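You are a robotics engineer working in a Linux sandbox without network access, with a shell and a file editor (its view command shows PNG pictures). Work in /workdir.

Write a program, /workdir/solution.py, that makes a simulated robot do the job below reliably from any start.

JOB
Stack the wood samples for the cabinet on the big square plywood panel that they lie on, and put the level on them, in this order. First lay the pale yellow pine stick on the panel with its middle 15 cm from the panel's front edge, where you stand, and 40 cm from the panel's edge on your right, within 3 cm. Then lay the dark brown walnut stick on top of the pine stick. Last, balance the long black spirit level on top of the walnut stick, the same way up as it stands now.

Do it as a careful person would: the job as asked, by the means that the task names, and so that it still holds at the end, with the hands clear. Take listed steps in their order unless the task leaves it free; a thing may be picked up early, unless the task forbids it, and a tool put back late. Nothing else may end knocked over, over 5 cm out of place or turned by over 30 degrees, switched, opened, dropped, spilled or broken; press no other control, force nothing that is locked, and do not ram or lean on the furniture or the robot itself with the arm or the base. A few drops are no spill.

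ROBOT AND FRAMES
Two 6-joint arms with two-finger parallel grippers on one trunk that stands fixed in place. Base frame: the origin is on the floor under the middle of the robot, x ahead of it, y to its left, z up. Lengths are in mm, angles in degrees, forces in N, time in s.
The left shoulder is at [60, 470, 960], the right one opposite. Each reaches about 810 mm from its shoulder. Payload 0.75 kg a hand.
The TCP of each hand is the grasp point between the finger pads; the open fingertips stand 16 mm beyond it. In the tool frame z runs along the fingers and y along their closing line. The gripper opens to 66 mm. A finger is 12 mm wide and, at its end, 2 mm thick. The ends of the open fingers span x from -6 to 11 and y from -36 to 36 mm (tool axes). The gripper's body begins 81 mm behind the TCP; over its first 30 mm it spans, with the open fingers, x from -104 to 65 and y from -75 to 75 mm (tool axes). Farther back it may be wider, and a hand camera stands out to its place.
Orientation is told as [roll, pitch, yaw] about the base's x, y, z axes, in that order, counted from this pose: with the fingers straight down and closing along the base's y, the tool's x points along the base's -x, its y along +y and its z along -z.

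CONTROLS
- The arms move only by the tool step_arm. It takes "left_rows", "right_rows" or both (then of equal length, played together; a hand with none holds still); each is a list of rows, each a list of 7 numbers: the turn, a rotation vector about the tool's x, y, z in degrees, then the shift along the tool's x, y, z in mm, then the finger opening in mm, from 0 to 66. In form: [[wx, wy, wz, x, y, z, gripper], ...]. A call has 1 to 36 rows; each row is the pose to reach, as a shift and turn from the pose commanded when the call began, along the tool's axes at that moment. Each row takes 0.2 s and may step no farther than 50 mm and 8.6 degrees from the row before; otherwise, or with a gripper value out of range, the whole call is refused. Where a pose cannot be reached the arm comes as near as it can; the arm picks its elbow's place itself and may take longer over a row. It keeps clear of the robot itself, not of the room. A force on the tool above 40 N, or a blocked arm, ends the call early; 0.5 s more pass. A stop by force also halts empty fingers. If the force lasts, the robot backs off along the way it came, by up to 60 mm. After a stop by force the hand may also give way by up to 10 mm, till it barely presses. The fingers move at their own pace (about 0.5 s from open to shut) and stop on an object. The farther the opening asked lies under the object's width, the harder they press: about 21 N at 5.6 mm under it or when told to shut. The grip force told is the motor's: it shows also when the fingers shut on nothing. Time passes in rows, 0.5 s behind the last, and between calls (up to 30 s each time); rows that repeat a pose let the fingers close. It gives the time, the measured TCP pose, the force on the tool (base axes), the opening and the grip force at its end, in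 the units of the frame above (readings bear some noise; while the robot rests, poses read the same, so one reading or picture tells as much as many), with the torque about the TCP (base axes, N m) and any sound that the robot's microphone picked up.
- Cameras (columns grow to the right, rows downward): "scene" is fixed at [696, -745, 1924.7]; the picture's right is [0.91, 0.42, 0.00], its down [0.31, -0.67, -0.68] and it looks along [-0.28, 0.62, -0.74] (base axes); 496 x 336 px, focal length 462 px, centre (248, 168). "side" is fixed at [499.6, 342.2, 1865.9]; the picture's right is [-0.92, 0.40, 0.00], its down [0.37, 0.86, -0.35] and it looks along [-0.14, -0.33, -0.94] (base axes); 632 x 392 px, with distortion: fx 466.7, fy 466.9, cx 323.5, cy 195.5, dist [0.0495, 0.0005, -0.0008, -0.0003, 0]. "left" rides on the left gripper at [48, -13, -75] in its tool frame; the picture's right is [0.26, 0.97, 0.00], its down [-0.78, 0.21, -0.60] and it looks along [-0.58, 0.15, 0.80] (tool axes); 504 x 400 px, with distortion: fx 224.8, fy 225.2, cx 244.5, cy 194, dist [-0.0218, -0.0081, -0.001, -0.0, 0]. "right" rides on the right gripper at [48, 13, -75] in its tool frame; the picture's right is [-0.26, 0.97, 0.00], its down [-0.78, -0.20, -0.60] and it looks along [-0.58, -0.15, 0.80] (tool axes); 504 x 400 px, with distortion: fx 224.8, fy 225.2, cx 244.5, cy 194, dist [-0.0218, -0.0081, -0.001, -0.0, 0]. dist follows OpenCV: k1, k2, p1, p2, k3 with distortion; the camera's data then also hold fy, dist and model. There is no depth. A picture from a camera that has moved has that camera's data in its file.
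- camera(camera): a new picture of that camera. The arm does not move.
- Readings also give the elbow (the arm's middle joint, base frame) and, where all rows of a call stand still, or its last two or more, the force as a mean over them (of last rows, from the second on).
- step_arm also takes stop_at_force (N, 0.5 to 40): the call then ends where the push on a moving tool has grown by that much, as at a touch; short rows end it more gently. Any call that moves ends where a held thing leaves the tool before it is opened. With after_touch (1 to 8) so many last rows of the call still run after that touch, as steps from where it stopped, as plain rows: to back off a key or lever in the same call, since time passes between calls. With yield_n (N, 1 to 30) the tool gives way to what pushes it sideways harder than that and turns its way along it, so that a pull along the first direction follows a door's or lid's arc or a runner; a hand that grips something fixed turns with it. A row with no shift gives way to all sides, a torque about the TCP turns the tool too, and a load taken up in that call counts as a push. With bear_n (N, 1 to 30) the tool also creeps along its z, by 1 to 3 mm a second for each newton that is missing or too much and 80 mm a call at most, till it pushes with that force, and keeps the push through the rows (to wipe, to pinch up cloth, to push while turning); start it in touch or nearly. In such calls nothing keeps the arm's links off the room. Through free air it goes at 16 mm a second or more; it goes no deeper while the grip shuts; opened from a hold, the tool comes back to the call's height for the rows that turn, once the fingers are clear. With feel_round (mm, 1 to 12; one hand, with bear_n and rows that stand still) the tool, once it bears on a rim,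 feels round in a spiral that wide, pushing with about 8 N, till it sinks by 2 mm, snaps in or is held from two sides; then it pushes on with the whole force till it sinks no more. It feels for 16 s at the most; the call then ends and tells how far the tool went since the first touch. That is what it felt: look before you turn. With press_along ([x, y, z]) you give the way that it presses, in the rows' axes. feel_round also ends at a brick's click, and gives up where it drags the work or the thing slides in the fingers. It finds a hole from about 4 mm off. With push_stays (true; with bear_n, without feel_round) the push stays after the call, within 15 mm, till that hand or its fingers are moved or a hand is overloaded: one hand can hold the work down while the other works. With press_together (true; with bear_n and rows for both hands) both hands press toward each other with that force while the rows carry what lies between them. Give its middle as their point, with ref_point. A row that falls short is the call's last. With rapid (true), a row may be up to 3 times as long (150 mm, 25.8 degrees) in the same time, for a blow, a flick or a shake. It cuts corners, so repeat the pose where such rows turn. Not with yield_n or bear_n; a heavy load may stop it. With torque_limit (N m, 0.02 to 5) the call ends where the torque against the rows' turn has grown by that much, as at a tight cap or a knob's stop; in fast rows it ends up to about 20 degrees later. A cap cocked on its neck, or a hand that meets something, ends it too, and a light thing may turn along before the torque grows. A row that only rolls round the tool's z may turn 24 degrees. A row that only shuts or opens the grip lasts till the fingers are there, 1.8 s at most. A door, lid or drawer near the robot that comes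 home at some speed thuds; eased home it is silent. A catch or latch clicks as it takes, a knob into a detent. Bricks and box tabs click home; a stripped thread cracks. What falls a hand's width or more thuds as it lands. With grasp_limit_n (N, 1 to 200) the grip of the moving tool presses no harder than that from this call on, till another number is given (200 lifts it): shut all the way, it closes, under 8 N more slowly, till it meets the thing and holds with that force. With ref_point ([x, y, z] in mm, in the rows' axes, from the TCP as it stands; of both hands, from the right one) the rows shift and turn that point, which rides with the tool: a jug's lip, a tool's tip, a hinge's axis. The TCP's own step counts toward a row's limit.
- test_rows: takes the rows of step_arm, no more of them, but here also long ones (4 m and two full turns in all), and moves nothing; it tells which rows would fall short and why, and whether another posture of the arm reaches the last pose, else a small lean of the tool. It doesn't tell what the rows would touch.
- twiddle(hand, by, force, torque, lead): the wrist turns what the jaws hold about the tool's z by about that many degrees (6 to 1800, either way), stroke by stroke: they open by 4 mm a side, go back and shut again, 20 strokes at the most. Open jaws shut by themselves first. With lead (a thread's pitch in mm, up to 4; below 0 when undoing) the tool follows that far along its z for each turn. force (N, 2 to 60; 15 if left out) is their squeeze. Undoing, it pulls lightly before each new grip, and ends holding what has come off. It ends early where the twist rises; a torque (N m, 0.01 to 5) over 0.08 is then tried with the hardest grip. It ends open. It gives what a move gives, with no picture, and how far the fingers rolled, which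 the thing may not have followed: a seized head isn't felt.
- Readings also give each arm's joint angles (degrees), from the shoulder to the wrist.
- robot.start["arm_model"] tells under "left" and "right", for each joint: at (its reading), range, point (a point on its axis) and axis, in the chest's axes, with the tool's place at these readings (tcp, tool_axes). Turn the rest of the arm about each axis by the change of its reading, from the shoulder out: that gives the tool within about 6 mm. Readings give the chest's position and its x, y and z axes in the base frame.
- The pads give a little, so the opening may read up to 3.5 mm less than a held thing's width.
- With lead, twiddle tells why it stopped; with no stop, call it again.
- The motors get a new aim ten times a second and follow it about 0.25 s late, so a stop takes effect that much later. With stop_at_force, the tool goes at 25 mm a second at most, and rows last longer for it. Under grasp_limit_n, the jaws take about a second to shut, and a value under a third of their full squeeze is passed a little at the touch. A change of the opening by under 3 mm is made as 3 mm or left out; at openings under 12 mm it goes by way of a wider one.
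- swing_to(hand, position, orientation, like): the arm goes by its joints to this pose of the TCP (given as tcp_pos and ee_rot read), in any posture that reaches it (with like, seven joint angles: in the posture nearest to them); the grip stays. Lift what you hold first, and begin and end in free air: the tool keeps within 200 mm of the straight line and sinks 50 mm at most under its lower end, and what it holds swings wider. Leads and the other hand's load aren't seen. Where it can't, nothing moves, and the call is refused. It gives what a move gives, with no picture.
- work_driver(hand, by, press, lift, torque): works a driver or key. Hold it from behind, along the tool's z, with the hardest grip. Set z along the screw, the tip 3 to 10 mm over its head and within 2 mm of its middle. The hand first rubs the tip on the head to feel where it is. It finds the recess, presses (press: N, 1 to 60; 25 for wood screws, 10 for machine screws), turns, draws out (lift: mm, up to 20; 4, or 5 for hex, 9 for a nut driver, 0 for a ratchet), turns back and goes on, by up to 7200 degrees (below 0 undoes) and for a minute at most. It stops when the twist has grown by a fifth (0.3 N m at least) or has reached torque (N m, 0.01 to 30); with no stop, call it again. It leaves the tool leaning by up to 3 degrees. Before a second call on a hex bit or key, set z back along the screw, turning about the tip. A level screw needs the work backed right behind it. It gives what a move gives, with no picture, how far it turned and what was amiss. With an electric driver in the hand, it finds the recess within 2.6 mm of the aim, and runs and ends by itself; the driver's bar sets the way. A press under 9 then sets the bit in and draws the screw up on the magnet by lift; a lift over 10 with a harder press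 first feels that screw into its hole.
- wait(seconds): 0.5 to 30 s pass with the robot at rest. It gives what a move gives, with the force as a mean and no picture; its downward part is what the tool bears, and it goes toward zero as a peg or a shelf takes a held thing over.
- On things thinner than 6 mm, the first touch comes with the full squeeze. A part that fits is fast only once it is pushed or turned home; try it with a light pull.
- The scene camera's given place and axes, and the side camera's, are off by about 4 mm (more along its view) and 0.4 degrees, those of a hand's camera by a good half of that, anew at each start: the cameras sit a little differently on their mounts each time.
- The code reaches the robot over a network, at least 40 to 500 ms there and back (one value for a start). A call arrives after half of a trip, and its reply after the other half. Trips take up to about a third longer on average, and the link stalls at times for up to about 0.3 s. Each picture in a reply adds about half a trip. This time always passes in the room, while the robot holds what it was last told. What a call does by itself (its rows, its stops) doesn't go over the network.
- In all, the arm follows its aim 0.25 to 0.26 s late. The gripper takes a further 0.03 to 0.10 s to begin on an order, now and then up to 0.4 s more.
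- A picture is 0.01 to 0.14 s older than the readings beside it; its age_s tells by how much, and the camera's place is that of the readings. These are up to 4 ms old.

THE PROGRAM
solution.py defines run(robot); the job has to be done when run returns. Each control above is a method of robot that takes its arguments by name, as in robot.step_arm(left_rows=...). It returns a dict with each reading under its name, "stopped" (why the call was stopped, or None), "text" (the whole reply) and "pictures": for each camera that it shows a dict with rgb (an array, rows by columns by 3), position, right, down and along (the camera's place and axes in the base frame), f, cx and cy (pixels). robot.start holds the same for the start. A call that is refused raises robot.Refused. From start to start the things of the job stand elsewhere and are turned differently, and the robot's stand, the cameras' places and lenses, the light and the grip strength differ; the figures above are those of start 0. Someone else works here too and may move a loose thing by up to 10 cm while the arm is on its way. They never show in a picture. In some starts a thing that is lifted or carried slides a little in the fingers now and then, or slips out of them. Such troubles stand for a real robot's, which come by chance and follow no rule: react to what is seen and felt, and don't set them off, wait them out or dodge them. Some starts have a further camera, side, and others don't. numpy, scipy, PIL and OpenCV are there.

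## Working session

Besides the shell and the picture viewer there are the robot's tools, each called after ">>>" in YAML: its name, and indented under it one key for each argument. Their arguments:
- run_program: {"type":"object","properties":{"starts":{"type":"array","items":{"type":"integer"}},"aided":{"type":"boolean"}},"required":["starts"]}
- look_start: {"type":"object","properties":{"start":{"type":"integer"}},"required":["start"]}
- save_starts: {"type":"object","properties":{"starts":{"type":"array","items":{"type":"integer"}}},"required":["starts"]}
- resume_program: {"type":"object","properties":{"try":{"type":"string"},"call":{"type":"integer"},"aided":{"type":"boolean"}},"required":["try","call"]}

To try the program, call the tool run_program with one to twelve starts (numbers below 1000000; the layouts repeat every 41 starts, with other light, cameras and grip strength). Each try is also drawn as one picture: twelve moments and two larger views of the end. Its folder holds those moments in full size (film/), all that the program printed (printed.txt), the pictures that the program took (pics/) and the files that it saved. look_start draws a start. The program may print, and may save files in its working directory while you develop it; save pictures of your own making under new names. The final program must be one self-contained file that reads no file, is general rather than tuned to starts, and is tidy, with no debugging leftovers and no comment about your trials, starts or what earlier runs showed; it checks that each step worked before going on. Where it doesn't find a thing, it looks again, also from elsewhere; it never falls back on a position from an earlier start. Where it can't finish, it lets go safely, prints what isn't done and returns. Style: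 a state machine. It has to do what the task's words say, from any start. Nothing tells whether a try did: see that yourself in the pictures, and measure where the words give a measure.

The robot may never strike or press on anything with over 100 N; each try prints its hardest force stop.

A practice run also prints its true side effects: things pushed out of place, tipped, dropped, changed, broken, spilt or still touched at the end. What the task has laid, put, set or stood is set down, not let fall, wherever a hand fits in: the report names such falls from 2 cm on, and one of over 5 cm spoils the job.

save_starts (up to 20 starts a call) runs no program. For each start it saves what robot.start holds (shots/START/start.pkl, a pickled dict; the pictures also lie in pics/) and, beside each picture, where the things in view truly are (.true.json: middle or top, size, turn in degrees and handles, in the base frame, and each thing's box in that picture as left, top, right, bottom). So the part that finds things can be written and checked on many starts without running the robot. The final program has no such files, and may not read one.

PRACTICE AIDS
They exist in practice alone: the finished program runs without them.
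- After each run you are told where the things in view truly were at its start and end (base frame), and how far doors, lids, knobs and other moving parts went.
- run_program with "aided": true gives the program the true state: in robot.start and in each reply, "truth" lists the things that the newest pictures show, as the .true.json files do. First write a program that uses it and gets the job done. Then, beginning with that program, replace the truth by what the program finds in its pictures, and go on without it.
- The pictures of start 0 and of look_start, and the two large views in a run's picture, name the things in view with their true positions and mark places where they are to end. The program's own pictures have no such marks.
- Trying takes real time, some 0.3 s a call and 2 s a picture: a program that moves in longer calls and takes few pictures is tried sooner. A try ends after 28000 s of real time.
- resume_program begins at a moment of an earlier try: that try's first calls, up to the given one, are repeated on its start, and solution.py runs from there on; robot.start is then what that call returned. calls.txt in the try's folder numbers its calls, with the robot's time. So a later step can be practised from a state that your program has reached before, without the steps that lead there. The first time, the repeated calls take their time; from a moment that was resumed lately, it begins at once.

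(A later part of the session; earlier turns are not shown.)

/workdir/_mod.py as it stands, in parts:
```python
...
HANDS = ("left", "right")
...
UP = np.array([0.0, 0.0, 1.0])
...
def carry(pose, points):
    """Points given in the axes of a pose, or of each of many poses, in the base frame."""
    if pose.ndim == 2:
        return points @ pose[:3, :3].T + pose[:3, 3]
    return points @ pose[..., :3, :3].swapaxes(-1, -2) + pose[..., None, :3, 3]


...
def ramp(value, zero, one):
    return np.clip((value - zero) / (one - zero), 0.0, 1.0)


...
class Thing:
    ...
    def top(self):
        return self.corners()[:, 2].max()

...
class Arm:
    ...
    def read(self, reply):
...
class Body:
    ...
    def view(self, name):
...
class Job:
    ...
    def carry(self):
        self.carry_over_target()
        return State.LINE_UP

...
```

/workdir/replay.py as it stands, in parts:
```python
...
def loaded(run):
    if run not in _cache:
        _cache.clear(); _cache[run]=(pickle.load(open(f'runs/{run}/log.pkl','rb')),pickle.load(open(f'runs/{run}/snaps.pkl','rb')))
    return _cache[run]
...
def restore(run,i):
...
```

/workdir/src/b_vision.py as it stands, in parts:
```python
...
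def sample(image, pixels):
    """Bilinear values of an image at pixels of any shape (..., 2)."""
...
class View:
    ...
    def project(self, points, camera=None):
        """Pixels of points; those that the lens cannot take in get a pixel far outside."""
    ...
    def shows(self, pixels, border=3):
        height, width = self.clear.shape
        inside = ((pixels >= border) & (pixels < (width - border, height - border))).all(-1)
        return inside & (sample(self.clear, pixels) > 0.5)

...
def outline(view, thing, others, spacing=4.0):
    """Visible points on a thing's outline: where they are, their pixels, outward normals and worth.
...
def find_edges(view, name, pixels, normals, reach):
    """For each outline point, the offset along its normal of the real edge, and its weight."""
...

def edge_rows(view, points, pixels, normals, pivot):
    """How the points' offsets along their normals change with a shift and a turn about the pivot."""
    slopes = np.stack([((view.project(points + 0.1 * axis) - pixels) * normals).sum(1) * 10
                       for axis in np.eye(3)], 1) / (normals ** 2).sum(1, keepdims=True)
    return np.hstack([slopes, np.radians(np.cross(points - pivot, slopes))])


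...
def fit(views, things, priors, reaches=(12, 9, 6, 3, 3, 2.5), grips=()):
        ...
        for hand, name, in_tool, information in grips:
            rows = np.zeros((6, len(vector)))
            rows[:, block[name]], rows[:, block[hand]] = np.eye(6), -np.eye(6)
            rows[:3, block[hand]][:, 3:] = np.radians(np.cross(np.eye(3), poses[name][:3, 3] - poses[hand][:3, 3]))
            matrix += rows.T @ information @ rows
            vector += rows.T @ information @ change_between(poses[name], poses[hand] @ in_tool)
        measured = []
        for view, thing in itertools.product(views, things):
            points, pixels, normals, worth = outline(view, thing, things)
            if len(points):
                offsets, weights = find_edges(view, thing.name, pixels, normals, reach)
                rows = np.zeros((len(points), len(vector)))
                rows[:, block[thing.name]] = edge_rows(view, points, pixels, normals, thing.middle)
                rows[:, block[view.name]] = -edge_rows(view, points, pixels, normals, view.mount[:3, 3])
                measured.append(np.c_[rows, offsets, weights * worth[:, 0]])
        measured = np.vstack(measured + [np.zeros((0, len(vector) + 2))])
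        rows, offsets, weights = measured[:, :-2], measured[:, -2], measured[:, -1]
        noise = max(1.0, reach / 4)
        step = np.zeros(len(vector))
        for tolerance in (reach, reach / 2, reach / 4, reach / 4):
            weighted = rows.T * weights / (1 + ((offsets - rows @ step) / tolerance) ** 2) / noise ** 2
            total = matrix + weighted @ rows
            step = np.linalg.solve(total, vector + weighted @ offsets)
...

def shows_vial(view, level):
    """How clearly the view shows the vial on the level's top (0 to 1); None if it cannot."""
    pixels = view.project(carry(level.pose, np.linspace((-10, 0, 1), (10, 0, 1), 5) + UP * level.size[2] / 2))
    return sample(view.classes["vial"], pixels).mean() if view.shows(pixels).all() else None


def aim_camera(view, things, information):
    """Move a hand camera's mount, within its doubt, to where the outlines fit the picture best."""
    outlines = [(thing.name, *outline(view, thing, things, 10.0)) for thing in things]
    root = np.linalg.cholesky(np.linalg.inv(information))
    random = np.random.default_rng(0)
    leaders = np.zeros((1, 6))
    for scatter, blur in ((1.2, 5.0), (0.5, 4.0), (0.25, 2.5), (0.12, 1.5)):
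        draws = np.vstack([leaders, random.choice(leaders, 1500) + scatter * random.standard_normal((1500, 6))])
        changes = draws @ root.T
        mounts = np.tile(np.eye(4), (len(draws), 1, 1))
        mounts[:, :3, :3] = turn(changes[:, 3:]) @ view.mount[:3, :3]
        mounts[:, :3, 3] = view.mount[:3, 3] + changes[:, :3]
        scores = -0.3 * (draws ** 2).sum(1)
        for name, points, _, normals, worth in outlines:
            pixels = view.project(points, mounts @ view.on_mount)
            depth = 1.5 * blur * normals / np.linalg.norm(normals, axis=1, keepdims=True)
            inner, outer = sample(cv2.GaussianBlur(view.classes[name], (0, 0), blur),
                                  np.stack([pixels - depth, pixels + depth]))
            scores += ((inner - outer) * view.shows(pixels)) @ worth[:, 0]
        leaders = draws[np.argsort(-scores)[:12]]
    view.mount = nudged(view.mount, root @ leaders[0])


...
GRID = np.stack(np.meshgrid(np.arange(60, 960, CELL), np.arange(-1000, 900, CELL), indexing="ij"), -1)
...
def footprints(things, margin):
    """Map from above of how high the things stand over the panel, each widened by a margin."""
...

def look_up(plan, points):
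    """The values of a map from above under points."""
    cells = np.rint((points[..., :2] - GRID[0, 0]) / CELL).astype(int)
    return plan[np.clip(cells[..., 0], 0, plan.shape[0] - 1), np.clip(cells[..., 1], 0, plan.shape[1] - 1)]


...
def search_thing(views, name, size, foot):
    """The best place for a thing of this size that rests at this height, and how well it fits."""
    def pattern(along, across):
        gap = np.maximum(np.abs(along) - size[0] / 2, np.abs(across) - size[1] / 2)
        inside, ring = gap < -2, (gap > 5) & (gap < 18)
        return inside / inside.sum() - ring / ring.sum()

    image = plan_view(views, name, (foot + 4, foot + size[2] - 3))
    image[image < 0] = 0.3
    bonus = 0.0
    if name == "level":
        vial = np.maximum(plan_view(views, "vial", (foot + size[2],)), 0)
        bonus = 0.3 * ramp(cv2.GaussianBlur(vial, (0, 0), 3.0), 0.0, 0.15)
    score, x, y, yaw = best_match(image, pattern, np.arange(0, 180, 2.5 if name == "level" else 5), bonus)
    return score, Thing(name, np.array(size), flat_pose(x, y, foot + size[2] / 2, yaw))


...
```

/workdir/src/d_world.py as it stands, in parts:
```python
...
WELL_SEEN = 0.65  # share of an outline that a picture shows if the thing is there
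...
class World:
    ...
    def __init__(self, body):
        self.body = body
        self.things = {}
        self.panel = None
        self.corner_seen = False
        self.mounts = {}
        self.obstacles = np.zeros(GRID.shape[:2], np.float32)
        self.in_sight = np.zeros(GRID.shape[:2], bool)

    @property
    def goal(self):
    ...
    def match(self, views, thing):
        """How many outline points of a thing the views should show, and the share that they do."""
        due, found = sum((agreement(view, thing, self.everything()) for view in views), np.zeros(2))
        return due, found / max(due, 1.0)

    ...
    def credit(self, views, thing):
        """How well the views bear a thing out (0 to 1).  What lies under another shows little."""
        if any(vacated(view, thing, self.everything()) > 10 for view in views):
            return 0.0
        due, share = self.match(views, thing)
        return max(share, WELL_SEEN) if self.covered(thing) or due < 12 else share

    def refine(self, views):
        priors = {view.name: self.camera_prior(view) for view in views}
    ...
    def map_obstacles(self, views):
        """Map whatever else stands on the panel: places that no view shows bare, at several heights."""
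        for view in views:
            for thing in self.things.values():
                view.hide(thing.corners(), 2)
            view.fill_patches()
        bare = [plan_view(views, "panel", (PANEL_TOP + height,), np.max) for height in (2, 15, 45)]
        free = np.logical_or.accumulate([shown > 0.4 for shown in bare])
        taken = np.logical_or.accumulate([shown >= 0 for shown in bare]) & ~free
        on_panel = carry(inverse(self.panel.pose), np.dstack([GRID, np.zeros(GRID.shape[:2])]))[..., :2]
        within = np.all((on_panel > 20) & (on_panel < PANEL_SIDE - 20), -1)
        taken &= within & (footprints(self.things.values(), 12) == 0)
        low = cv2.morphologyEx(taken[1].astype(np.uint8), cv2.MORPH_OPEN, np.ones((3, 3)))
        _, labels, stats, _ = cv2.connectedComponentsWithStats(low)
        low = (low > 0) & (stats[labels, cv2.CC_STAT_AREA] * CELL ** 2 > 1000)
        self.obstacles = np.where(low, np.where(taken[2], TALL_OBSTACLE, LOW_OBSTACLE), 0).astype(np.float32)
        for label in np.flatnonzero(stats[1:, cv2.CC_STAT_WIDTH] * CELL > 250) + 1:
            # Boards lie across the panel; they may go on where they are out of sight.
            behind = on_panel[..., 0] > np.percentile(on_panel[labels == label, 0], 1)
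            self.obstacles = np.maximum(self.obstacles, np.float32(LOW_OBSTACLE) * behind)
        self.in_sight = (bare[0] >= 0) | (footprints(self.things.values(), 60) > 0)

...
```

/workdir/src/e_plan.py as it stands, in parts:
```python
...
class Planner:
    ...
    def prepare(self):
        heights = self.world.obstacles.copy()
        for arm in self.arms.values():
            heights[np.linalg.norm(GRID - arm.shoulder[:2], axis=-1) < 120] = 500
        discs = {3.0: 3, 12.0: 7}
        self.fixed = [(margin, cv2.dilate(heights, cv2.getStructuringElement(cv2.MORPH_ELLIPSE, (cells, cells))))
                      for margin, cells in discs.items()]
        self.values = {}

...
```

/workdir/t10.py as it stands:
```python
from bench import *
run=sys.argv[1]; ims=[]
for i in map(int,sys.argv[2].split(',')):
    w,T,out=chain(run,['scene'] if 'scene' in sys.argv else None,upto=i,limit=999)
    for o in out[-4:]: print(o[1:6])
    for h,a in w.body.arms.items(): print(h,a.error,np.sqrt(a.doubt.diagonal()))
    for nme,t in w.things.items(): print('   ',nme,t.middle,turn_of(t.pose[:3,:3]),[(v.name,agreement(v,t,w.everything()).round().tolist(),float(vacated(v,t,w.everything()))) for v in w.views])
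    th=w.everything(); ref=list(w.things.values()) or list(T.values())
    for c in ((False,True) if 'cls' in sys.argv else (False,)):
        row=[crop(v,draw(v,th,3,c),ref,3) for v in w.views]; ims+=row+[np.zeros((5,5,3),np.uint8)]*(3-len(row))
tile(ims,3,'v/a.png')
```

```bash
cd /workdir && python - <<'E'
p='src/d_world.py'; s=open(p).read()
def rep(a,b,n=1):
    global s
    assert s.count(a)==n,(a,s.count(a)); s=s.replace(a,b)
rep('''        due, share = self.match(views, thing)
        return max(share, WELL_SEEN) if''','''        due, share = self.match(views, thing)
        if thing.name == "level":
            share += 0.2 * min(filter(None, (vial_vote(view, thing) for view in views)), default=0)
        return max(share, WELL_SEEN) if''')
rep('''        self.in_sight = np.zeros(GRID.shape[:2], bool)
''','''        self.in_sight = np.zeros(GRID.shape[:2], bool)
        self.seen_free = np.zeros(GRID.shape[:2], bool)
''')
rep('''        taken &= within & (footprints(self.things.values(), 12) == 0)
        low = cv2.morphologyEx(taken[1].astype(np.uint8), cv2.MORPH_OPEN, np.ones((3, 3)))
''','''        self.seen_free |= free[1]
        shadows = self.seen_free & (footprints(self.things.values(), 65) > 0)
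        taken &= within & ~shadows & (footprints(self.things.values(), 12) == 0)
        low = cv2.morphologyEx(taken[1].astype(np.uint8), cv2.MORPH_OPEN, disc(5))
''')
open(p,'w').write(s)
p='src/b_vision.py'; s=open(p).read()
old=s[s.index('def shows_vial('):s.index('def aim_camera(')]
s=s.replace(old,'''def vial_vote(view, level):
    """1 if the view shows the vial on the level's top, -1 if it should but does not, else 0."""
    pixels = view.project(carry(level.pose, np.linspace((-10, 0, 1), (10, 0, 1), 5) + UP * level.size[2] / 2))
    return np.sign(sample(view.classes["vial"], pixels).mean() - 0.3) * view.shows(pixels).all()


''')
rep('''def look_up(plan, points):''','''def disc(cells):
    return cv2.getStructuringElement(cv2.MORPH_ELLIPSE, (cells, cells))


def look_up(plan, points):''')
open(p,'w').write(s)
p='src/e_plan.py'; s=open(p).read()
rep('''        discs = {3.0: 3, 12.0: 7}
        self.fixed = [(margin, cv2.dilate(heights, cv2.getStructuringElement(cv2.MORPH_ELLIPSE, (cells, cells))))
                      for margin, cells in discs.items()]
''','''        self.fixed = [(margin, cv2.dilate(heights, disc(cells))) for margin, cells in ((3.0, 3), (12.0, 7))]
''')
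open(p,'w').write(s)
E
export OMP_NUM_THREADS=1; python t7.py scene,side | cut -c1-200 | head -40; cp v/a.png v/b.png;  python t7.py scene | cut -c1-200 | head -40
```

```text
0 3.6s corner True goal [-0.3 -2.9] {'level': ([0.0, -1.0], 0.1), 'walnut': ([-0.0, -1.0], 0.1), 'pine': ([2.0, -4.0], 2.4)} 
1 3.5s corner True goal [-1.5 -3.1] {'level': ([-2.0, -2.0], 0.5), 'walnut': ([-2.0, -2.0], -0.4), 'pine': ([-2.0, -2.0], 0.3)} 
2 3.7s corner True goal [-6.9 -1.1] {'level': ([-6.0, 0.0], -0.1), 'walnut': ([-7.0, -0.0], 0.4), 'pine': ([-5.0, 0.0], -0.4)} 
3 3.1s corner True goal [3.9 2.5] {'level': ([4.0, 4.0], 0.1), 'walnut': ([4.0, 3.0], -0.2), 'pine': ([4.0, 4.0], -0.2)} 
4 4.0s corner True goal [-1.1  3.5] {'level': ([-2.0, 4.0], 0.4), 'walnut': ([-1.0, 4.0], -0.3), 'pine': ([-2.0, 4.0], -0.3)} 
5 3.4s corner True goal [-3.1 -2.1] {'level': ([-4.0, -2.0], -0.0), 'walnut': ([-4.0, -1.0], 0.2), 'pine': ([-3.0, -2.0], -0.4)} 
6 4.1s corner True goal [-3.4 -4.2] {'level': ([-2.0, -2.0], 0.1), 'walnut': ([-3.0, -3.0], 0.1), 'pine': ([-3.0, -2.0], 0.1)} 
7 2.8s corner True goal [ 5.9 -8.7] {'level': ([6.0, -5.0], 0.3), 'walnut': ([6.0, -7.0], 0.7), 'pine': ([5.0, -5.0], 0.2)} 
8 2.9s corner True goal [-3.1  2.2] {'level': ([-4.0, 2.0], -0.4), 'walnut': ([-4.0, 3.0], 0.0), 'pine': ([-4.0, 3.0], -0.6)} 
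9 3.1s corner True goal [ 0.3 -4.2] {'level': ([1.0, -2.0], -0.6), 'walnut': ([0.0, -3.0], 0.6), 'pine': ([1.0, -2.0], -0.1)} 
10 3.1s corner True goal [-1.1 -3.2] {'level': ([-0.0, -1.0], 0.3), 'walnut': ([-1.0, -2.0], 0.4), 'pine': ([-1.0, -0.0], -0.1)} 
11 2.9s corner True goal [-6.6 -1. ] {'level': ([-6.0, 0.0], 0.5), 'walnut': ([-6.0, -0.0], 0.2), 'pine': ([-7.0, -0.0], -0.0)} 
12 3.6s corner True goal [-1.2 -4.4] {'level': ([-1.0, -4.0], 0.0), 'walnut': ([-1.0, -4.0], 0.4), 'pine': ([-1.0, -2.0], -0.3)} 
13 3.5s corner True goal [-4.6 -9.3] {'level': ([-4.0, -7.0], -0.2), 'walnut': ([-5.0, -8.0], -0.3), 'pine': ([-4.0, -7.0], 0.1)} 
14 3.4s corner True goal [ 0.8 -3.5] {'level': ([1.0, -1.0], 0.0), 'walnut': ([1.0, -2.0], -0.3), 'pine': ([-0.0, -2.0], 0.1)} 
15 3.5s corner True goal [-1.4 -0.3] {'level': ([-1.0, 1.0], 0.3), 'walnut': ([-2.0, 0.0], 0.2), 'pine': ([-1.0, 2.0], -0.3)} 
16 3.6s corner True goal [ 4.5 -1.7] {'level': ([4.0, -2.0], -0.3), 'walnut': ([4.0, -1.0], 0.5), 'pine': ([4.0, -2.0], 0.2)} 
17 3.7s corner True goal [ 3.7 -0.7] {'level': ([2.0, -1.0], -0.0), 'walnut': ([2.0, -1.0], 0.5), 'pine': ([3.0, 0.0], -0.8)} 
18 5.1s corner True goal [-5.3  3. ] {'level': ([-6.0, 3.0], -0.4), 'walnut': ([-5.0, 3.0], -0.1), 'pine': ([-5.0, 3.0], 0.3)} 
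19 3.5s corner True goal [ 2.3 -5.3] {'level': ([3.0, -2.0], 0.4), 'walnut': ([2.0, -4.0], -0.5), 'pine': ([2.0, -3.0], 0.0)} 
20 3.5s corner True goal [-3.7  1.3] {'level': ([-4.0, 2.0], 0.3), 'walnut': ([-4.0, 2.0], 0.2), 'pine': ([-4.0, 2.0], 0.3)} 
21 3.5s corner True goal [-1.7 -2.7] {'level': ([-2.0, -1.0], -0.2), 'walnut': ([-2.0, -2.0], -0.1), 'pine': ([-1.0, -2.0], 0.2)} 
22 3.6s corner True goal [-1.9  1.2] {'level': ([-1.0, 3.0], -0.0), 'walnut': ([-2.0, 3.0], 0.2), 'pine': ([-2.0, 3.0], -0.5)} 
23 3.6s corner True goal [-0.4  1.3] {'level': ([-1.0, 1.0], -0.5), 'walnut': ([-1.0, 2.0], 0.2), 'pine': ([-1.0, 2.0], -0.1)} 
24 3.6s corner True goal [ 5.4 -4.2] {'level': ([5.0, -5.0], -0.3), 'walnut': ([5.0, -3.0], 0.1), 'pine': ([5.0, -3.0], 0.1)} 
25 3.5s corner True goal [ 0.6 -1.3] {'level': ([0.0, -1.0], -0.6), 'walnut': ([-1.0, 0.0], 0.2), 'pine': ([1.0, 1.0], -0.8)} 
26 3.4s corner True goal [-5.8 -2.2] {'level': ([-6.0, -2.0], -0.2), 'walnut': ([-5.0, -2.0], -0.1), 'pine': ([-7.0, -3.0], 0.1)} 
27 3.6s corner True goal [-1.4  6.2] {'level': ([-2.0, 4.0], -0.5), 'walnut': ([-1.0, 2.0], 0.3), 'pine': ([-2.0, 2.0], 1.2)} 
28 2.6s corner True goal [-1.4 -8.4] {'level': ([-1.0, -6.0], -0.4), 'walnut': ([-1.0, -6.0], -0.2), 'pine': ([-1.0, -5.0], -0.2)} 
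29 3.6s corner True goal [-2.3  5.3] {'level': ([-0.0, 6.0], -0.4), 'walnut': ([-1.0, 6.0], 0.3), 'pine': ([-1.0, 7.0], -0.1)} 
0 3.7s corner True goal [5.6 5.7] {'level': ([8.0, 8.0], -0.3), 'walnut': ([5.0, 9.0], 0.0), 'pine': ([8.0, 11.0], -0.2)} 
1 2.7s corner True goal [-0.8 -5. ] {'level': ([-1.0, -4.0], 0.6), 'walnut': ([-1.0, -4.0], -0.2), 'pine': ([-2.0, -3.0], 0.1)} 
2 2.9s corner True goal [-14.2  -6. ] {'level': ([-14.0, -4.0], -0.4), 'walnut': ([-14.0, -4.0], 0.1), 'pine': ([-11.0, -3.0], -0.2)} 
3 2.7s corner True goal [1.2 6.3] {'level': ([2.0, 8.0], 0.1), 'walnut': ([1.0, 7.0], 0.0), 'pine': ([2.0, 7.0], -0.2)} 
4 2.9s corner True goal [-4.9  4.5] {'level': ([-4.0, 5.0], 0.4), 'walnut': ([-4.0, 6.0], -0.2), 'pine': ([-5.0, 7.0], 0.2)} 
5 2.5s corner True goal [-4.3 -4.5] {'level': ([-6.0, -5.0], 0.0), 'walnut': ([-5.0, -4.0], 0.4), 'pine': ([-6.0, -6.0], -0.5)} 
6 2.9s corner True goal [-2.5 -0.2] {'level': ([0.0, 3.0], -0.1), 'walnut': ([-2.0, 1.0], -0.1), 'pine': ([-2.0, 4.0], -0.2)} 
7 2.8s corner True goal [  7.9 -26.1] {'level': ([10.0, -13.0], 0.5), 'walnut': ([10.0, -18.0], 1.2), 'pine': ([7.0, -14.0], 0.4)} 
8 2.4s corner True goal [-11.9   5.8] {'level': ([-11.0, 8.0], -0.3), 'walnut': ([-12.0, 7.0], 0.0), 'pine': ([-11.0, 9.0], -0.1)} 
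9 3.0s corner True goal [ 1.5 -3.6] {'level': ([2.0, -1.0], -0.9), 'walnut': ([0.0, -0.0], 0.3), 'pine': ([3.0, 2.0], -0.4)} 
10 3.0s corner False goal [-2.4 -1.6] {'level': ([-0.0, 0.0], 0.2), 'walnut': ([-3.0, -0.0], 0.3), 'pine': ([-1.0, 4.0], 0.1)} 
11 3.1s corner False goal [-9.1 -2.2] {'level': ([-8.0, 1.0], 0.6), 'walnut': ([-8.0, 0.0], 0.2), 'pine': ([-10.0, 1.0], -0.6)} 
12 2.7s corner True goal [ 1.2 -3.7] {'level': ([1.0, -4.0], -0.1), 'walnut': ([1.0, -3.0], 0.4), 'pine': ([2.0, -3.0], -0.6)} 
13 2.8s corner True goal [-3.9 -8.2] {'level': ([-4.0, -7.0], 0.1), 'walnut': ([-4.0, -7.0], -0.2), 'pine': ([-4.0, -7.0], 0.4)} 
14 2.6s corner True goal [-0.1 -5.4] {'level': ([-0.0, -1.0], 0.3), 'walnut': ([1.0, -3.0], -0.0), 'pine': ([-2.0, -4.0], 0.8)} 
15 2.8s corner True goal [ -1.8 -17.3] {'level': ([-1.0, -14.0], 0.2), 'walnut': ([-0.0, -12.0], 0.4), 'pine': ([1.0, -6.0], -0.3)} 
16 2.5s corner False goal [ 4.2 67.2] {'level': ([3.0, -5.0], -0.1), 'walnut': ([4.0, -3.0], 0.4), 'pine': ([4.0, -5.0], 0.0)} 
17 2.6s corner True goal [-1.8 -0.9] {'level': ([-1.0, -1.0], -0.0), 'walnut': ([-1.0, 0.0], 0.4), 'pine': ([-1.0, 1.0], -0.3)} 
18 3.0s corner True goal [-15.    2.8] {'level': ([-14.0, 3.0], -0.7), 'walnut': ([-14.0, 4.0], -0.4), 'pine': ([-11.0, 4.0], -0.3)} 
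19 2.7s corner True goal [ 2.4 -1. ] {'level': ([4.0, 1.0], 0.1), 'walnut': ([2.0, 0.0], -0.7), 'pine': ([3.0, 4.0], -0.3)} 
20 2.9s corner False goal [-9.9  2.9] {'level': ([-7.0, 7.0], 0.4), 'walnut': ([-9.0, 8.0], 0.1), 'pine': ([-9.0, 12.0], 0.1)} 
21 2.9s corner False goal [-4.3 -6.5] {'level': ([-5.0, 1.0], -0.1), 'pine': ([-5.0, -0.0], 0.1)} LOST
22 3.0s corner True goal [-4.1  3.7] {'level': ([-2.0, 6.0], -0.0), 'walnut': ([-3.0, 6.0], 0.1), 'pine': ([-4.0, 8.0], -0.3)} 
23 2.4s corner True goal [1.2 3.7] {'level': ([-0.0, 3.0], -0.7), 'walnut': ([-0.0, 4.0], -0.0), 'pine': ([2.0, 5.0], -0.5)} 
24 2.8s corner False goal [ 8.1 -0.2] {'level': ([8.0, -3.0], -0.2), 'walnut': ([9.0, -1.0], -0.2), 'pine': ([7.0, -2.0], -0.1)} 
25 2.8s corner True goal [ 1.4 -2.2] {'level': ([1.0, -2.0], -0.8), 'walnut': ([-0.0, -0.0], 0.1), 'pine': ([2.0, 0.0], -0.6)} 
26 2.7s corner True goal [3.  1.4] {'level': ([-0.0, -0.0], -0.0), 'walnut': ([3.0, 0.0], 0.2), 'pine': ([1.0, -3.0], -0.1)} 
27 2.8s corner False goal [-2.7 60. ] {'level': ([-3.0, 1.0], -0.4), 'walnut': ([-2.0, 2.0], 0.3), 'pine': ([-3.0, 1.0], -0.2)} 
28 2.8s corner True goal [ -3.2 -11.6] {'level': ([-2.0, -10.0], -0.2), 'walnut': ([-3.0, -9.0], -0.0), 'pine': ([-4.0, -9.0], 0.0)} 
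29 2.2s corner True goal [-8.9  8. ] {'level': ([22.0, 8.0], -0.2), 'walnut': ([-5.0, 8.0], 0.6), 'pine': ([-7.0, 11.0], -0.0)} 
```

View /workdir/v/b.png

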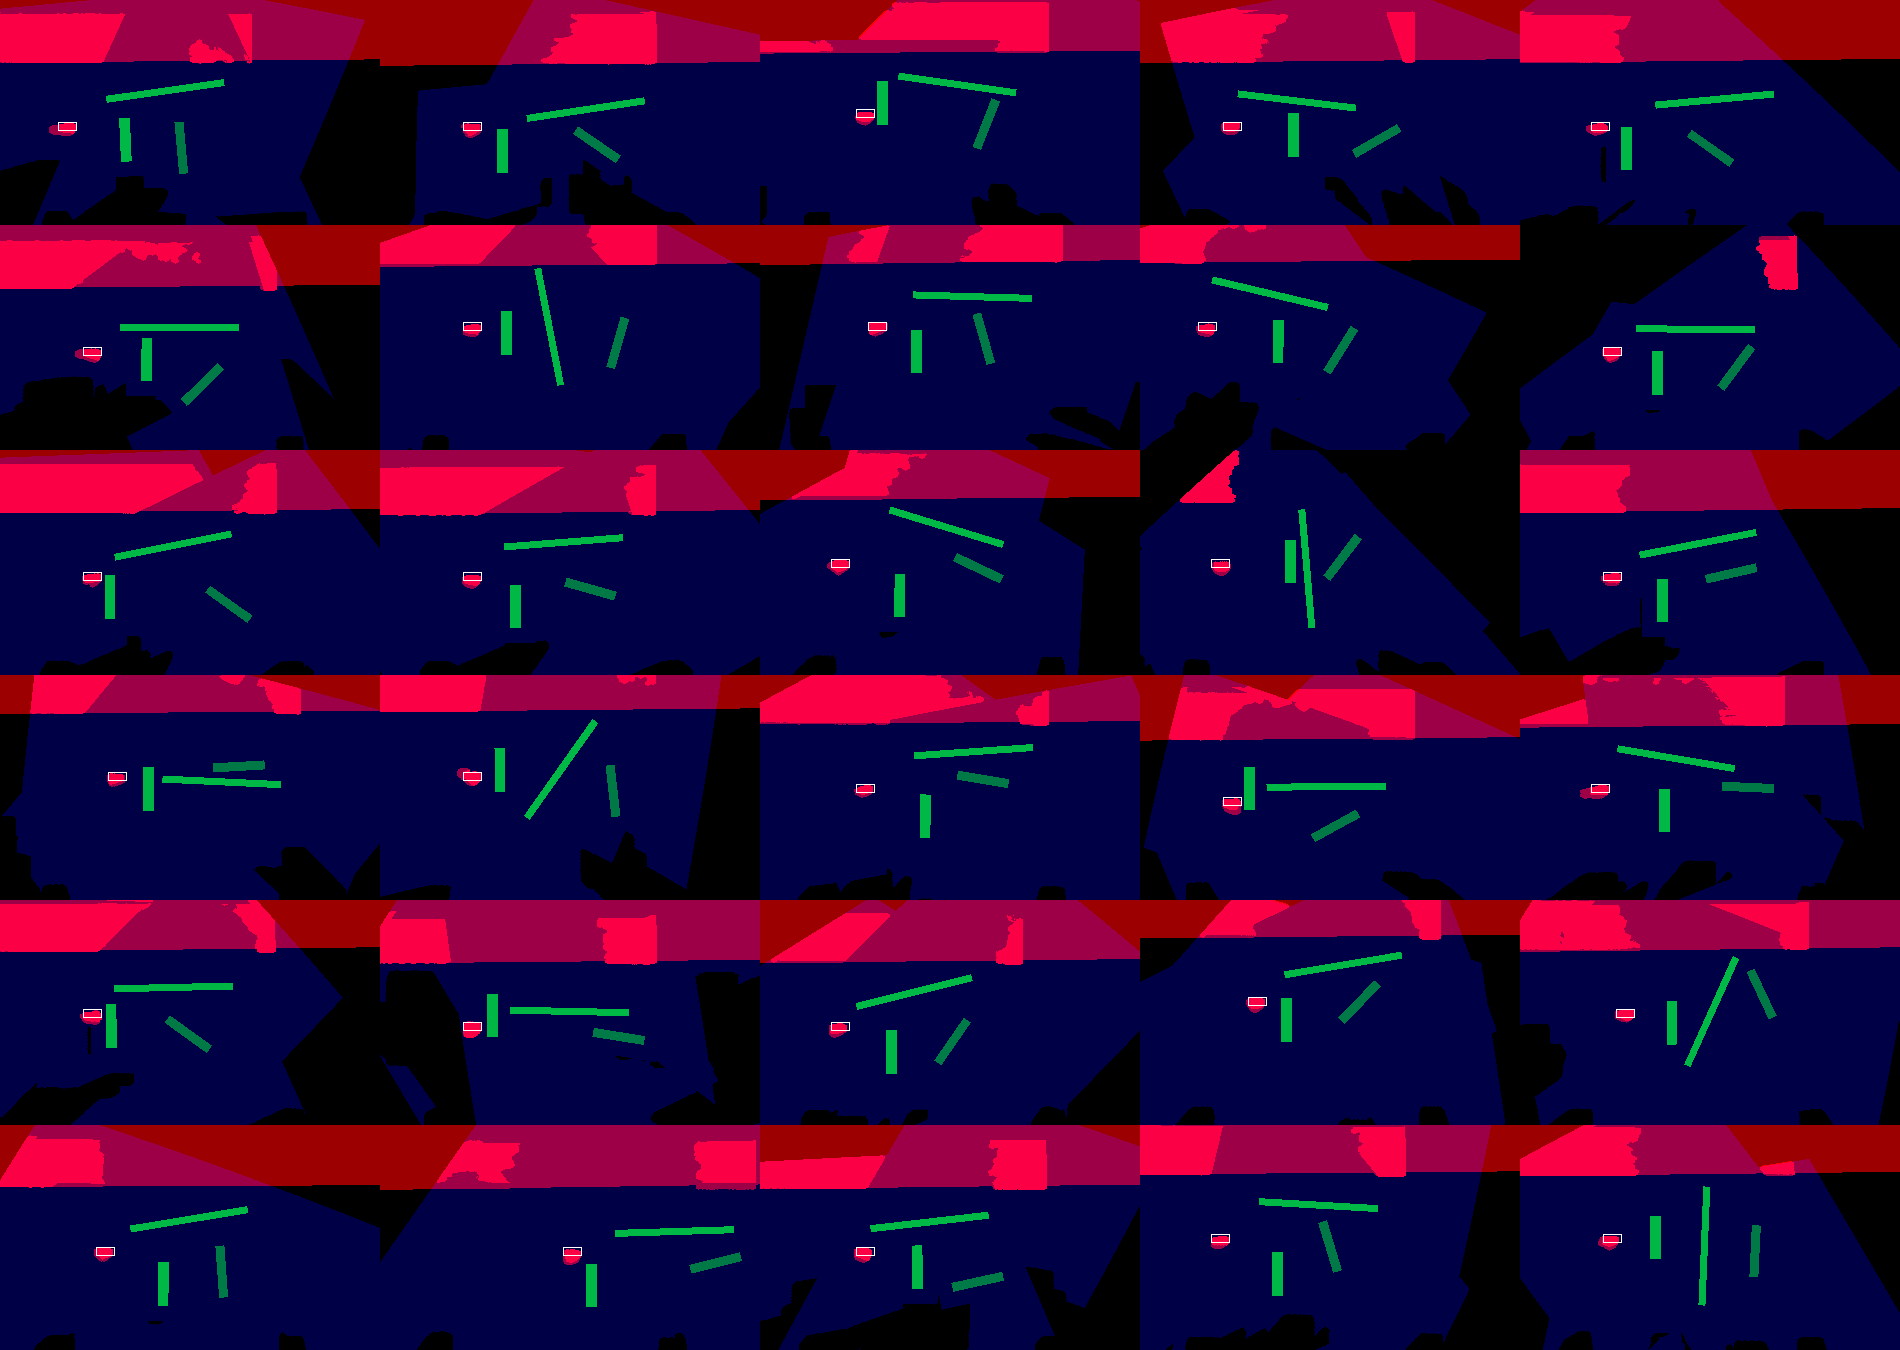

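View /workdir/v/a.png

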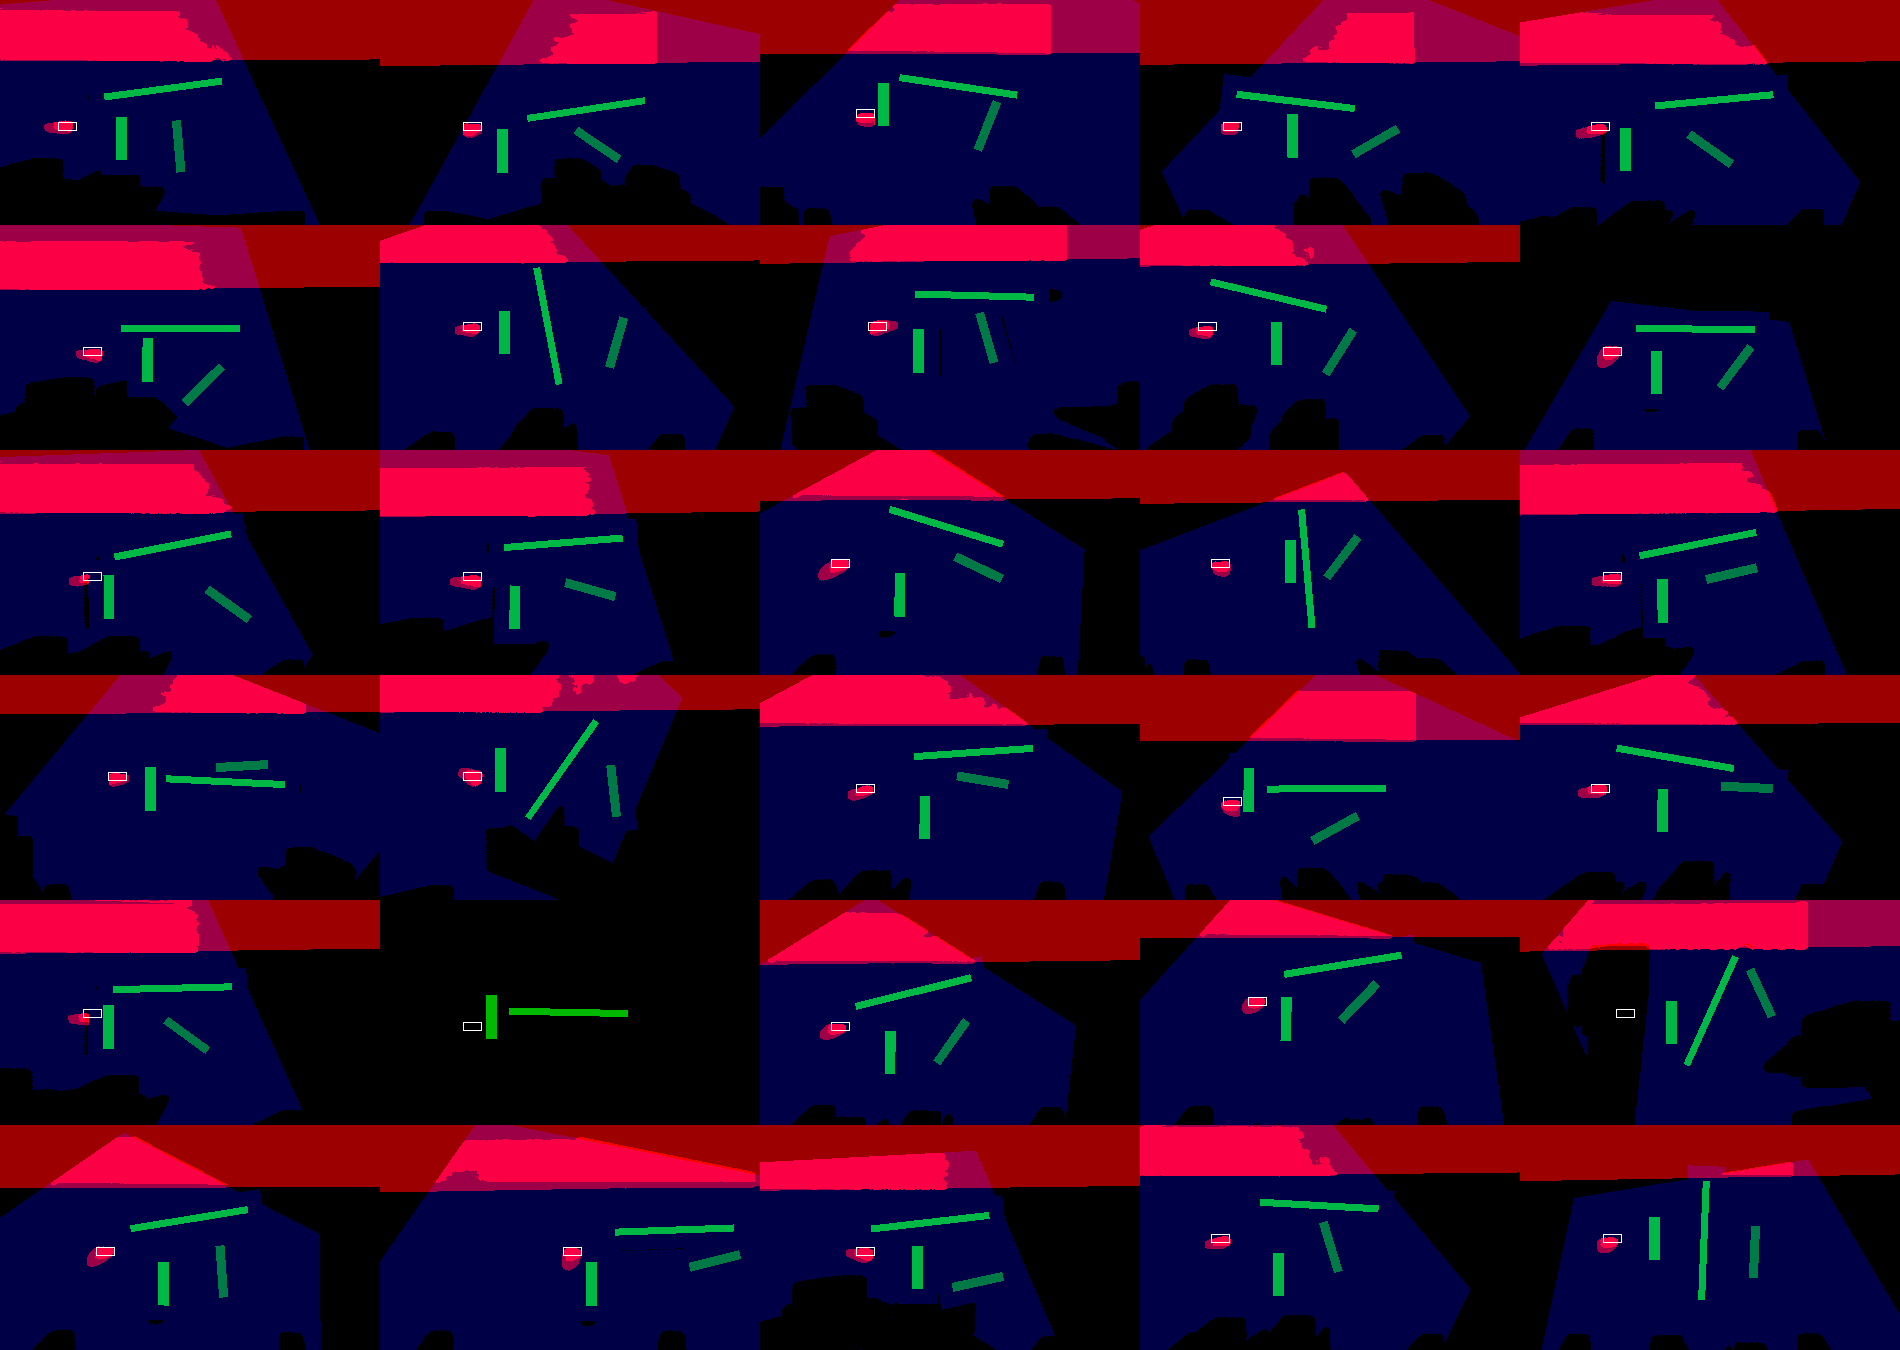

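```bash
cd /workdir && cat > t15.py <<'E'
from replay import *
import glob,os
R=[]
for run in ['012_start19','012_start22','012_start25','012_start27','012_start29','011_start10']:
    log,snaps=loaded(run)
    for i,sn in list(enumerate(snaps))[:26]:
        w,go,T,name=restore(run,i); go()
        if 'level' not in w.things: continue
        t=w.things['level']
        for v in w.views:
            along=np.arange(-60.,61); px=v.project(carry(t.pose,np.c_[along,0*along,0*along+24]))
            sh=sample(v.classes['vial'],px)>0.3
            if sh.any() and v.shows(px[np.abs(along-along[sh].mean())<26]).all(): R.append((v.name in HANDS,sh.sum(),along[sh].mean(),along[sh].max()-along[sh].min()))
R=np.array(R,float)
for h in (0,1):
    X=R[R[:,0]==h][:,1:]; print(h,len(X),np.percentile(X,[0,2,10,50,90,98,100],axis=0).T)
E
export OMP_NUM_THREADS=1; time python t15.py
```

```text
0 191 [[40.  40.  41.  42.  44.  45.  46. ]
 [-2.  -2.  -1.5  0.   1.5  1.5  2. ]
 [39.  39.  40.  41.  43.  44.  45. ]]
1 62 [[  4.   22.   31.4  40.5  48.   50.8  52. ]
 [-14.5  -7.8  -3.5   1.2   8.4   9.9  10.5]
 [  3.   21.   30.4  39.5  47.   49.8  51. ]]
real	2m25.532s
user	2m14.324s
sys	0m2.698s
```

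```bash
cd /workdir && python - <<'E'
p='src/b_vision.py'; s=open(p).read()
def rep(a,b,n=1):
    global s
    assert s.count(a)==n,(a,s.count(a)); s=s.replace(a,b)
rep('''def edge_rows(view''','''def on_back(level, along):
    """Points on the middle line of the level's top."""
    return carry(level.pose, np.outer(along, (1, 0, 0)) + UP * (level.size[2] / 2 + 1))


def find_vial(view, level):
    """The vial marks the level's middle: its offset along the level, told like that of an edge point."""
    along = np.arange(-60.0, 61.0, 1.0)
    points = on_back(level, along)
    pixels = view.project(points)
    vial = along[sample(view.classes["vial"], pixels) > 0.3]
    offset = vial.mean() if len(vial) else 0.0
    whole = 34 < len(vial) < 53 and view.shows(pixels[np.abs(along - offset) < 26]).all()
    return [values[:int(whole)] for values in (points[60:], pixels[60:], pixels[64:] - pixels[60], np.array([offset / 4]),
                                               np.array([2.0]))]


def measure(view, thing, others, reach):
    """Points of a thing, their pixels and normals, how far off they are found, and their weights."""
    points, pixels, normals, worth = outline(view, thing, others)
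    offsets, weights = find_edges(view, thing.name, pixels, normals, reach)
    found = [points, pixels, normals, offsets, weights * worth[:, 0]]
    return [np.concatenate(pair) for pair in zip(found, find_vial(view, thing))] if thing.name == "level" else found


def edge_rows(view''')
rep('''            points, pixels, normals, worth = outline(view, thing, things)
            if len(points):
                offsets, weights = find_edges(view, thing.name, pixels, normals, reach)
                rows = np.zeros''','''            points, pixels, normals, offsets, weights = measure(view, thing, things, reach)
            if len(points):
                rows = np.zeros''')
rep("measured.append(np.c_[rows, offsets, weights * worth[:, 0]])","measured.append(np.c_[rows, offsets, weights])")
rep("    pixels = view.project(carry(level.pose, np.linspace((-10, 0, 1), (10, 0, 1), 5) + UP * level.size[2] / 2))\n","    pixels = view.project(on_back(level, np.linspace(-10, 10, 5)))\n")
rep("bonus = 0.3 * ramp(cv2.GaussianBlur(vial, (0, 0), 3.0), 0.0, 0.15)","bonus = 0.4 * np.sqrt(ramp(cv2.GaussianBlur(vial, (0, 0), 3.0), 0.0, 0.4))")
open(p,'w').write(s)
E
export OMP_NUM_THREADS=1; time python bench.py 010,011,012; python t7.py scene | cut -c1-200 | awk 'NR==8||NR==22||NR==30'
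```

```text
BIG 010_start4 7 H pine [ 1.5  5.1  4.8 -0.9]
FLAG 010_start5 19 H ['walnut']
BIG 012_start18 28 H level [ -1.8   2.1 -10.1  -1.8]
BIG 012_start18 29 H level [ -1.6   1.7 -10.4  -1.3]
BIG 012_start18 30 H level [ -1.1   2.4 -11.3  -1.4]
BIG 012_start28 14 H walnut [ 3.   1.7  6.9 -0.3]
S pine 215 rms [0.6 1.  0.1 0.4] max [1.9 4.7 0.5 1.3] mean z 0.0
S walnut 215 rms [0.5 0.9 0.4 0.4] max [1.8 4.6 0.8 1.2] mean z 0.3
S level 215 rms [0.6 0.5 0.4 0.3] max [1.5 1.8 1.1 0.7] mean z 0.2
A pine 39 rms [0.6 0.7 0.  0.3] max [1.1 1.3 0.  0.6] mean z -0.0
A walnut 45 rms [1.  0.9 0.3 0.4] max [2.7 2.  0.7 1. ] mean z 0.3
A level 67 rms [0.7 0.5 0.1 0.3] max [2.  1.5 0.3 0.6] mean z 0.0
B pine 39 rms [1.1 0.6 0.  0.4] max [3.9 1.8 0.  0.8] mean z -0.0
B walnut 45 rms [1.6 1.1 0.3 0.5] max [4.7 2.8 0.7 1. ] mean z 0.3
B level 66 rms [0.9 0.7 0.1 0.4] max [2.5 2.4 0.3 0.9] mean z 0.0
H pine 84 rms [1.5 1.4 1.9 0.7] max [4.  5.1 5.4 2.1] mean z 0.8
H walnut 97 rms [0.8 1.1 1.6 0.5] max [3.  3.6 6.9 1.8] mean z 0.3
H level 93 rms [1.1 1.  2.5 0.5] max [ 4.   3.  11.3  1.8] mean z 0.4
mean time {'S': np.float64(1.27), 'A': np.float64(0.76), 'B': np.float64(0.33), 'H': np.float64(0.81)}
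7 3.2s corner True goal [  8.7 -24.6] {'level': ([11.0, -15.0], 0.5), 'walnut': ([10.0, -17.0], 1.1), 'pine': ([7.0, -13.0], 0.4)} 
21 3.9s corner False goal [-3.5 -6.5] {'level': ([-5.0, 1.0], -0.1), 'pine': ([-5.0, 0.0], 0.2), 'walnut': ([-3.0, -1.0], -0.2)} 
29 2.8s corner True goal [-7.2  8.6] {'level': ([-3.0, 9.0], -0.2), 'walnut': ([-3.0, 9.0], 0.7), 'pine': ([-5.0, 11.0], -0.0)} 
real	5m41.336s
user	10m2.566s
sys	0m6.032s
```

```bash
cd /workdir && export OMP_NUM_THREADS=1; python t10.py 012_start18 28 2>&1 | tail -8; cp v/a.png v/b.png; python t10.py 010_start5 19 | tail -8; python - <<'E'
import cv2,numpy as np
a,b=cv2.imread('v/a.png'),cv2.imread('v/b.png'); w=max(a.shape[1],b.shape[1])
cv2.imwrite('v/a.png',np.vstack([cv2.copyMakeBorder(x,0,0,0,w-x.shape[1],0) for x in (b,a)]))
E
grep -A1 "LOOK\[2[6-9]\]\|LOOK\[30\]" runs/012_start18/trace.txt | cut -c1-260
```

```text
(26, 'B', 'level', [], array([-0.8,  0.3,  0. , -0.6]))
(27, 'H', 'level', [], array([-1.8,  2.3, -4.9, -1.5]))
(28, 'H', 'level', [], array([ -1.8,   2.1, -10.1,  -1.8]))
left [-7.6  6.9  5.7 -1.   0.2 -1.8] [1.  0.9 0.3 0.1 0.3 0.2]
right [ -8.7   8.3 -11.1  -4.7  -0.1  -1.1] [0.8 2.3 1.5 0.3 0.4 0.3]
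    level [ 396.8  -29.1 1059.9] [-2.   1.1 91.2] [('right', [31.0, 29.0], 0.0), ('scene', [38.0, 17.0], 0.0), ('side', [43.0, 42.0], 0.0)]
    walnut [396.5 -27.1 993. ] [ 0.   0.  90.2] [('right', [0.0, 0.0], 0.0), ('scene', [20.0, 20.0], 0.0), ('side', [23.0, 22.0], 0.0)]
    pine [398.4 -27.6 955.1] [  0.   -0.  -89.7] [('right', [0.0, 0.0], 0.0), ('scene', [16.0, 16.0], 0.0), ('side', [21.0, 21.0], 0.0)]
(17, 'B', 'level', [], array([-0.3,  0.9,  0. , -0. ]))
(18, 'H', 'level', [], array([-0.3, -1.1,  5.4,  0.1]))
(19, 'H', 'level', ['walnut'], array([-0.4,  0.2,  1. ,  0.1]))
left [-3.3  4.9  8.  -3.3  1.   1.2] [1.8 2.1 0.5 0.3 0.2 0.5]
right [-4.3 -6.4 13.2  3.2 -1.  -2. ] [0.6 1.7 0.6 0.2 0.2 0.3]
    level [ 406.   -41.7 1060. ] [ 0.8  0.8 88.1] [('right', [19.0, 18.0], 0.0), ('scene', [20.0, 17.0], 0.0), ('side', [37.0, 37.0], 0.0)]
    walnut [407.3 -45.3 993.3] [ 0.  -0.  88.8] [('right', [10.0, 10.0], 0.0), ('scene', [7.0, 7.0], 0.0), ('side', [19.0, 2.0], 0.0)]
    pine [404.6 -38.2 954.9] [  0.  -0. -91.] [('right', [29.0, 27.0], 0.0), ('scene', [0.0, 0.0], 0.0), ('side', [20.0, 20.0], 0.0)]
 LOOK[26] 0.2s [] err [-7.7  6.4 -8.0 -3.3 -0.2 -2.6] sd [1.2 2.3 1.2 0.3 0.4 0.3] l(510,-45,955|90.4) w(399,-27,993|90.2) p(398,-27,955|-90.1)  TRUTH p(405,-29,955|-90.0 t0.0) w(406,-29,993|-90.0 t0.0) l(516,-47,955|-89.0 t0.0)
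GRASP 
--
 LOOK[27] 0.5s [] err [-6.5 10.0 -6.9 -3.6 -0.1 -2.5] sd [0.6 1.8 0.8 0.2 0.2 0.2] l(500,-50,1064|88.4) w(399,-27,993|90.2) p(397,-28,955|-89.2)  TRUTH p(405,-29,955|-90.0 t0.0) w(406,-29,993|-90.0 t0.0) l(504,-54,1069|-90.0 t0.0)
      off [ -23.7 -100.6   33.0   -0.5    3.0   -1.8] in hand [ 0.1  1.5  8.4  0.5 -2.5  1.8]
--
 LOOK[28] 0.5s [] err [ -8.8   9.8 -11.1  -4.7  -0.1  -1.1] sd [0.8 2.3 1.5 0.3 0.4 0.3] l(397,-29,1060|91.2) w(397,-27,993|90.2) p(398,-27,955|-89.7)  TRUTH p(405,-29,955|-90.0 t0.0) w(406,-29,993|-90.0 t0.0) l(401,-33,1070|-87.0 t3.0)
      off [-2.0 -0.1 28.7 -0.5  2.0  1.0] in hand [ 0.3  2.5  9.5  0.7 -3.2  2.5]
--
 LOOK[29] 0.5s [] err [ -9.6   9.4 -11.0  -5.0  -0.0  -0.6] sd [0.8 2.0 1.5 0.3 0.4 0.2] l(393,-26,1048|90.7) w(397,-27,993|90.4) p(398,-27,955|-89.9)  TRUTH p(405,-29,955|-90.0 t0.0) w(406,-29,993|-90.0 t0.0) l(398,-30,1058|-88.0 t5.0)
      off [ 0.5  3.2 16.4  0.2  0.5  0.3] in hand [ 0.8  2.4  9.3  0.7 -3.6  2.8]
--
 LOOK[30] 0.7s [] err [ -9.6   9.3 -11.4  -5.0   0.1  -0.4] sd [0.7 1.9 1.4 0.3 0.4 0.2] l(397,-27,1048|90.5) w(397,-27,993|90.4) p(398,-27,955|-90.0)  TRUTH p(405,-29,955|-90.0 t0.0) w(406,-29,993|-90.0 t0.0) l(401,-30,1059|-88.0 t5.0)
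      off [ 0.1 -0.5 16.4 -0.3  0.0  0.1] in hand [ 1.0  3.0 10.1  0.8 -3.7  2.9]
```

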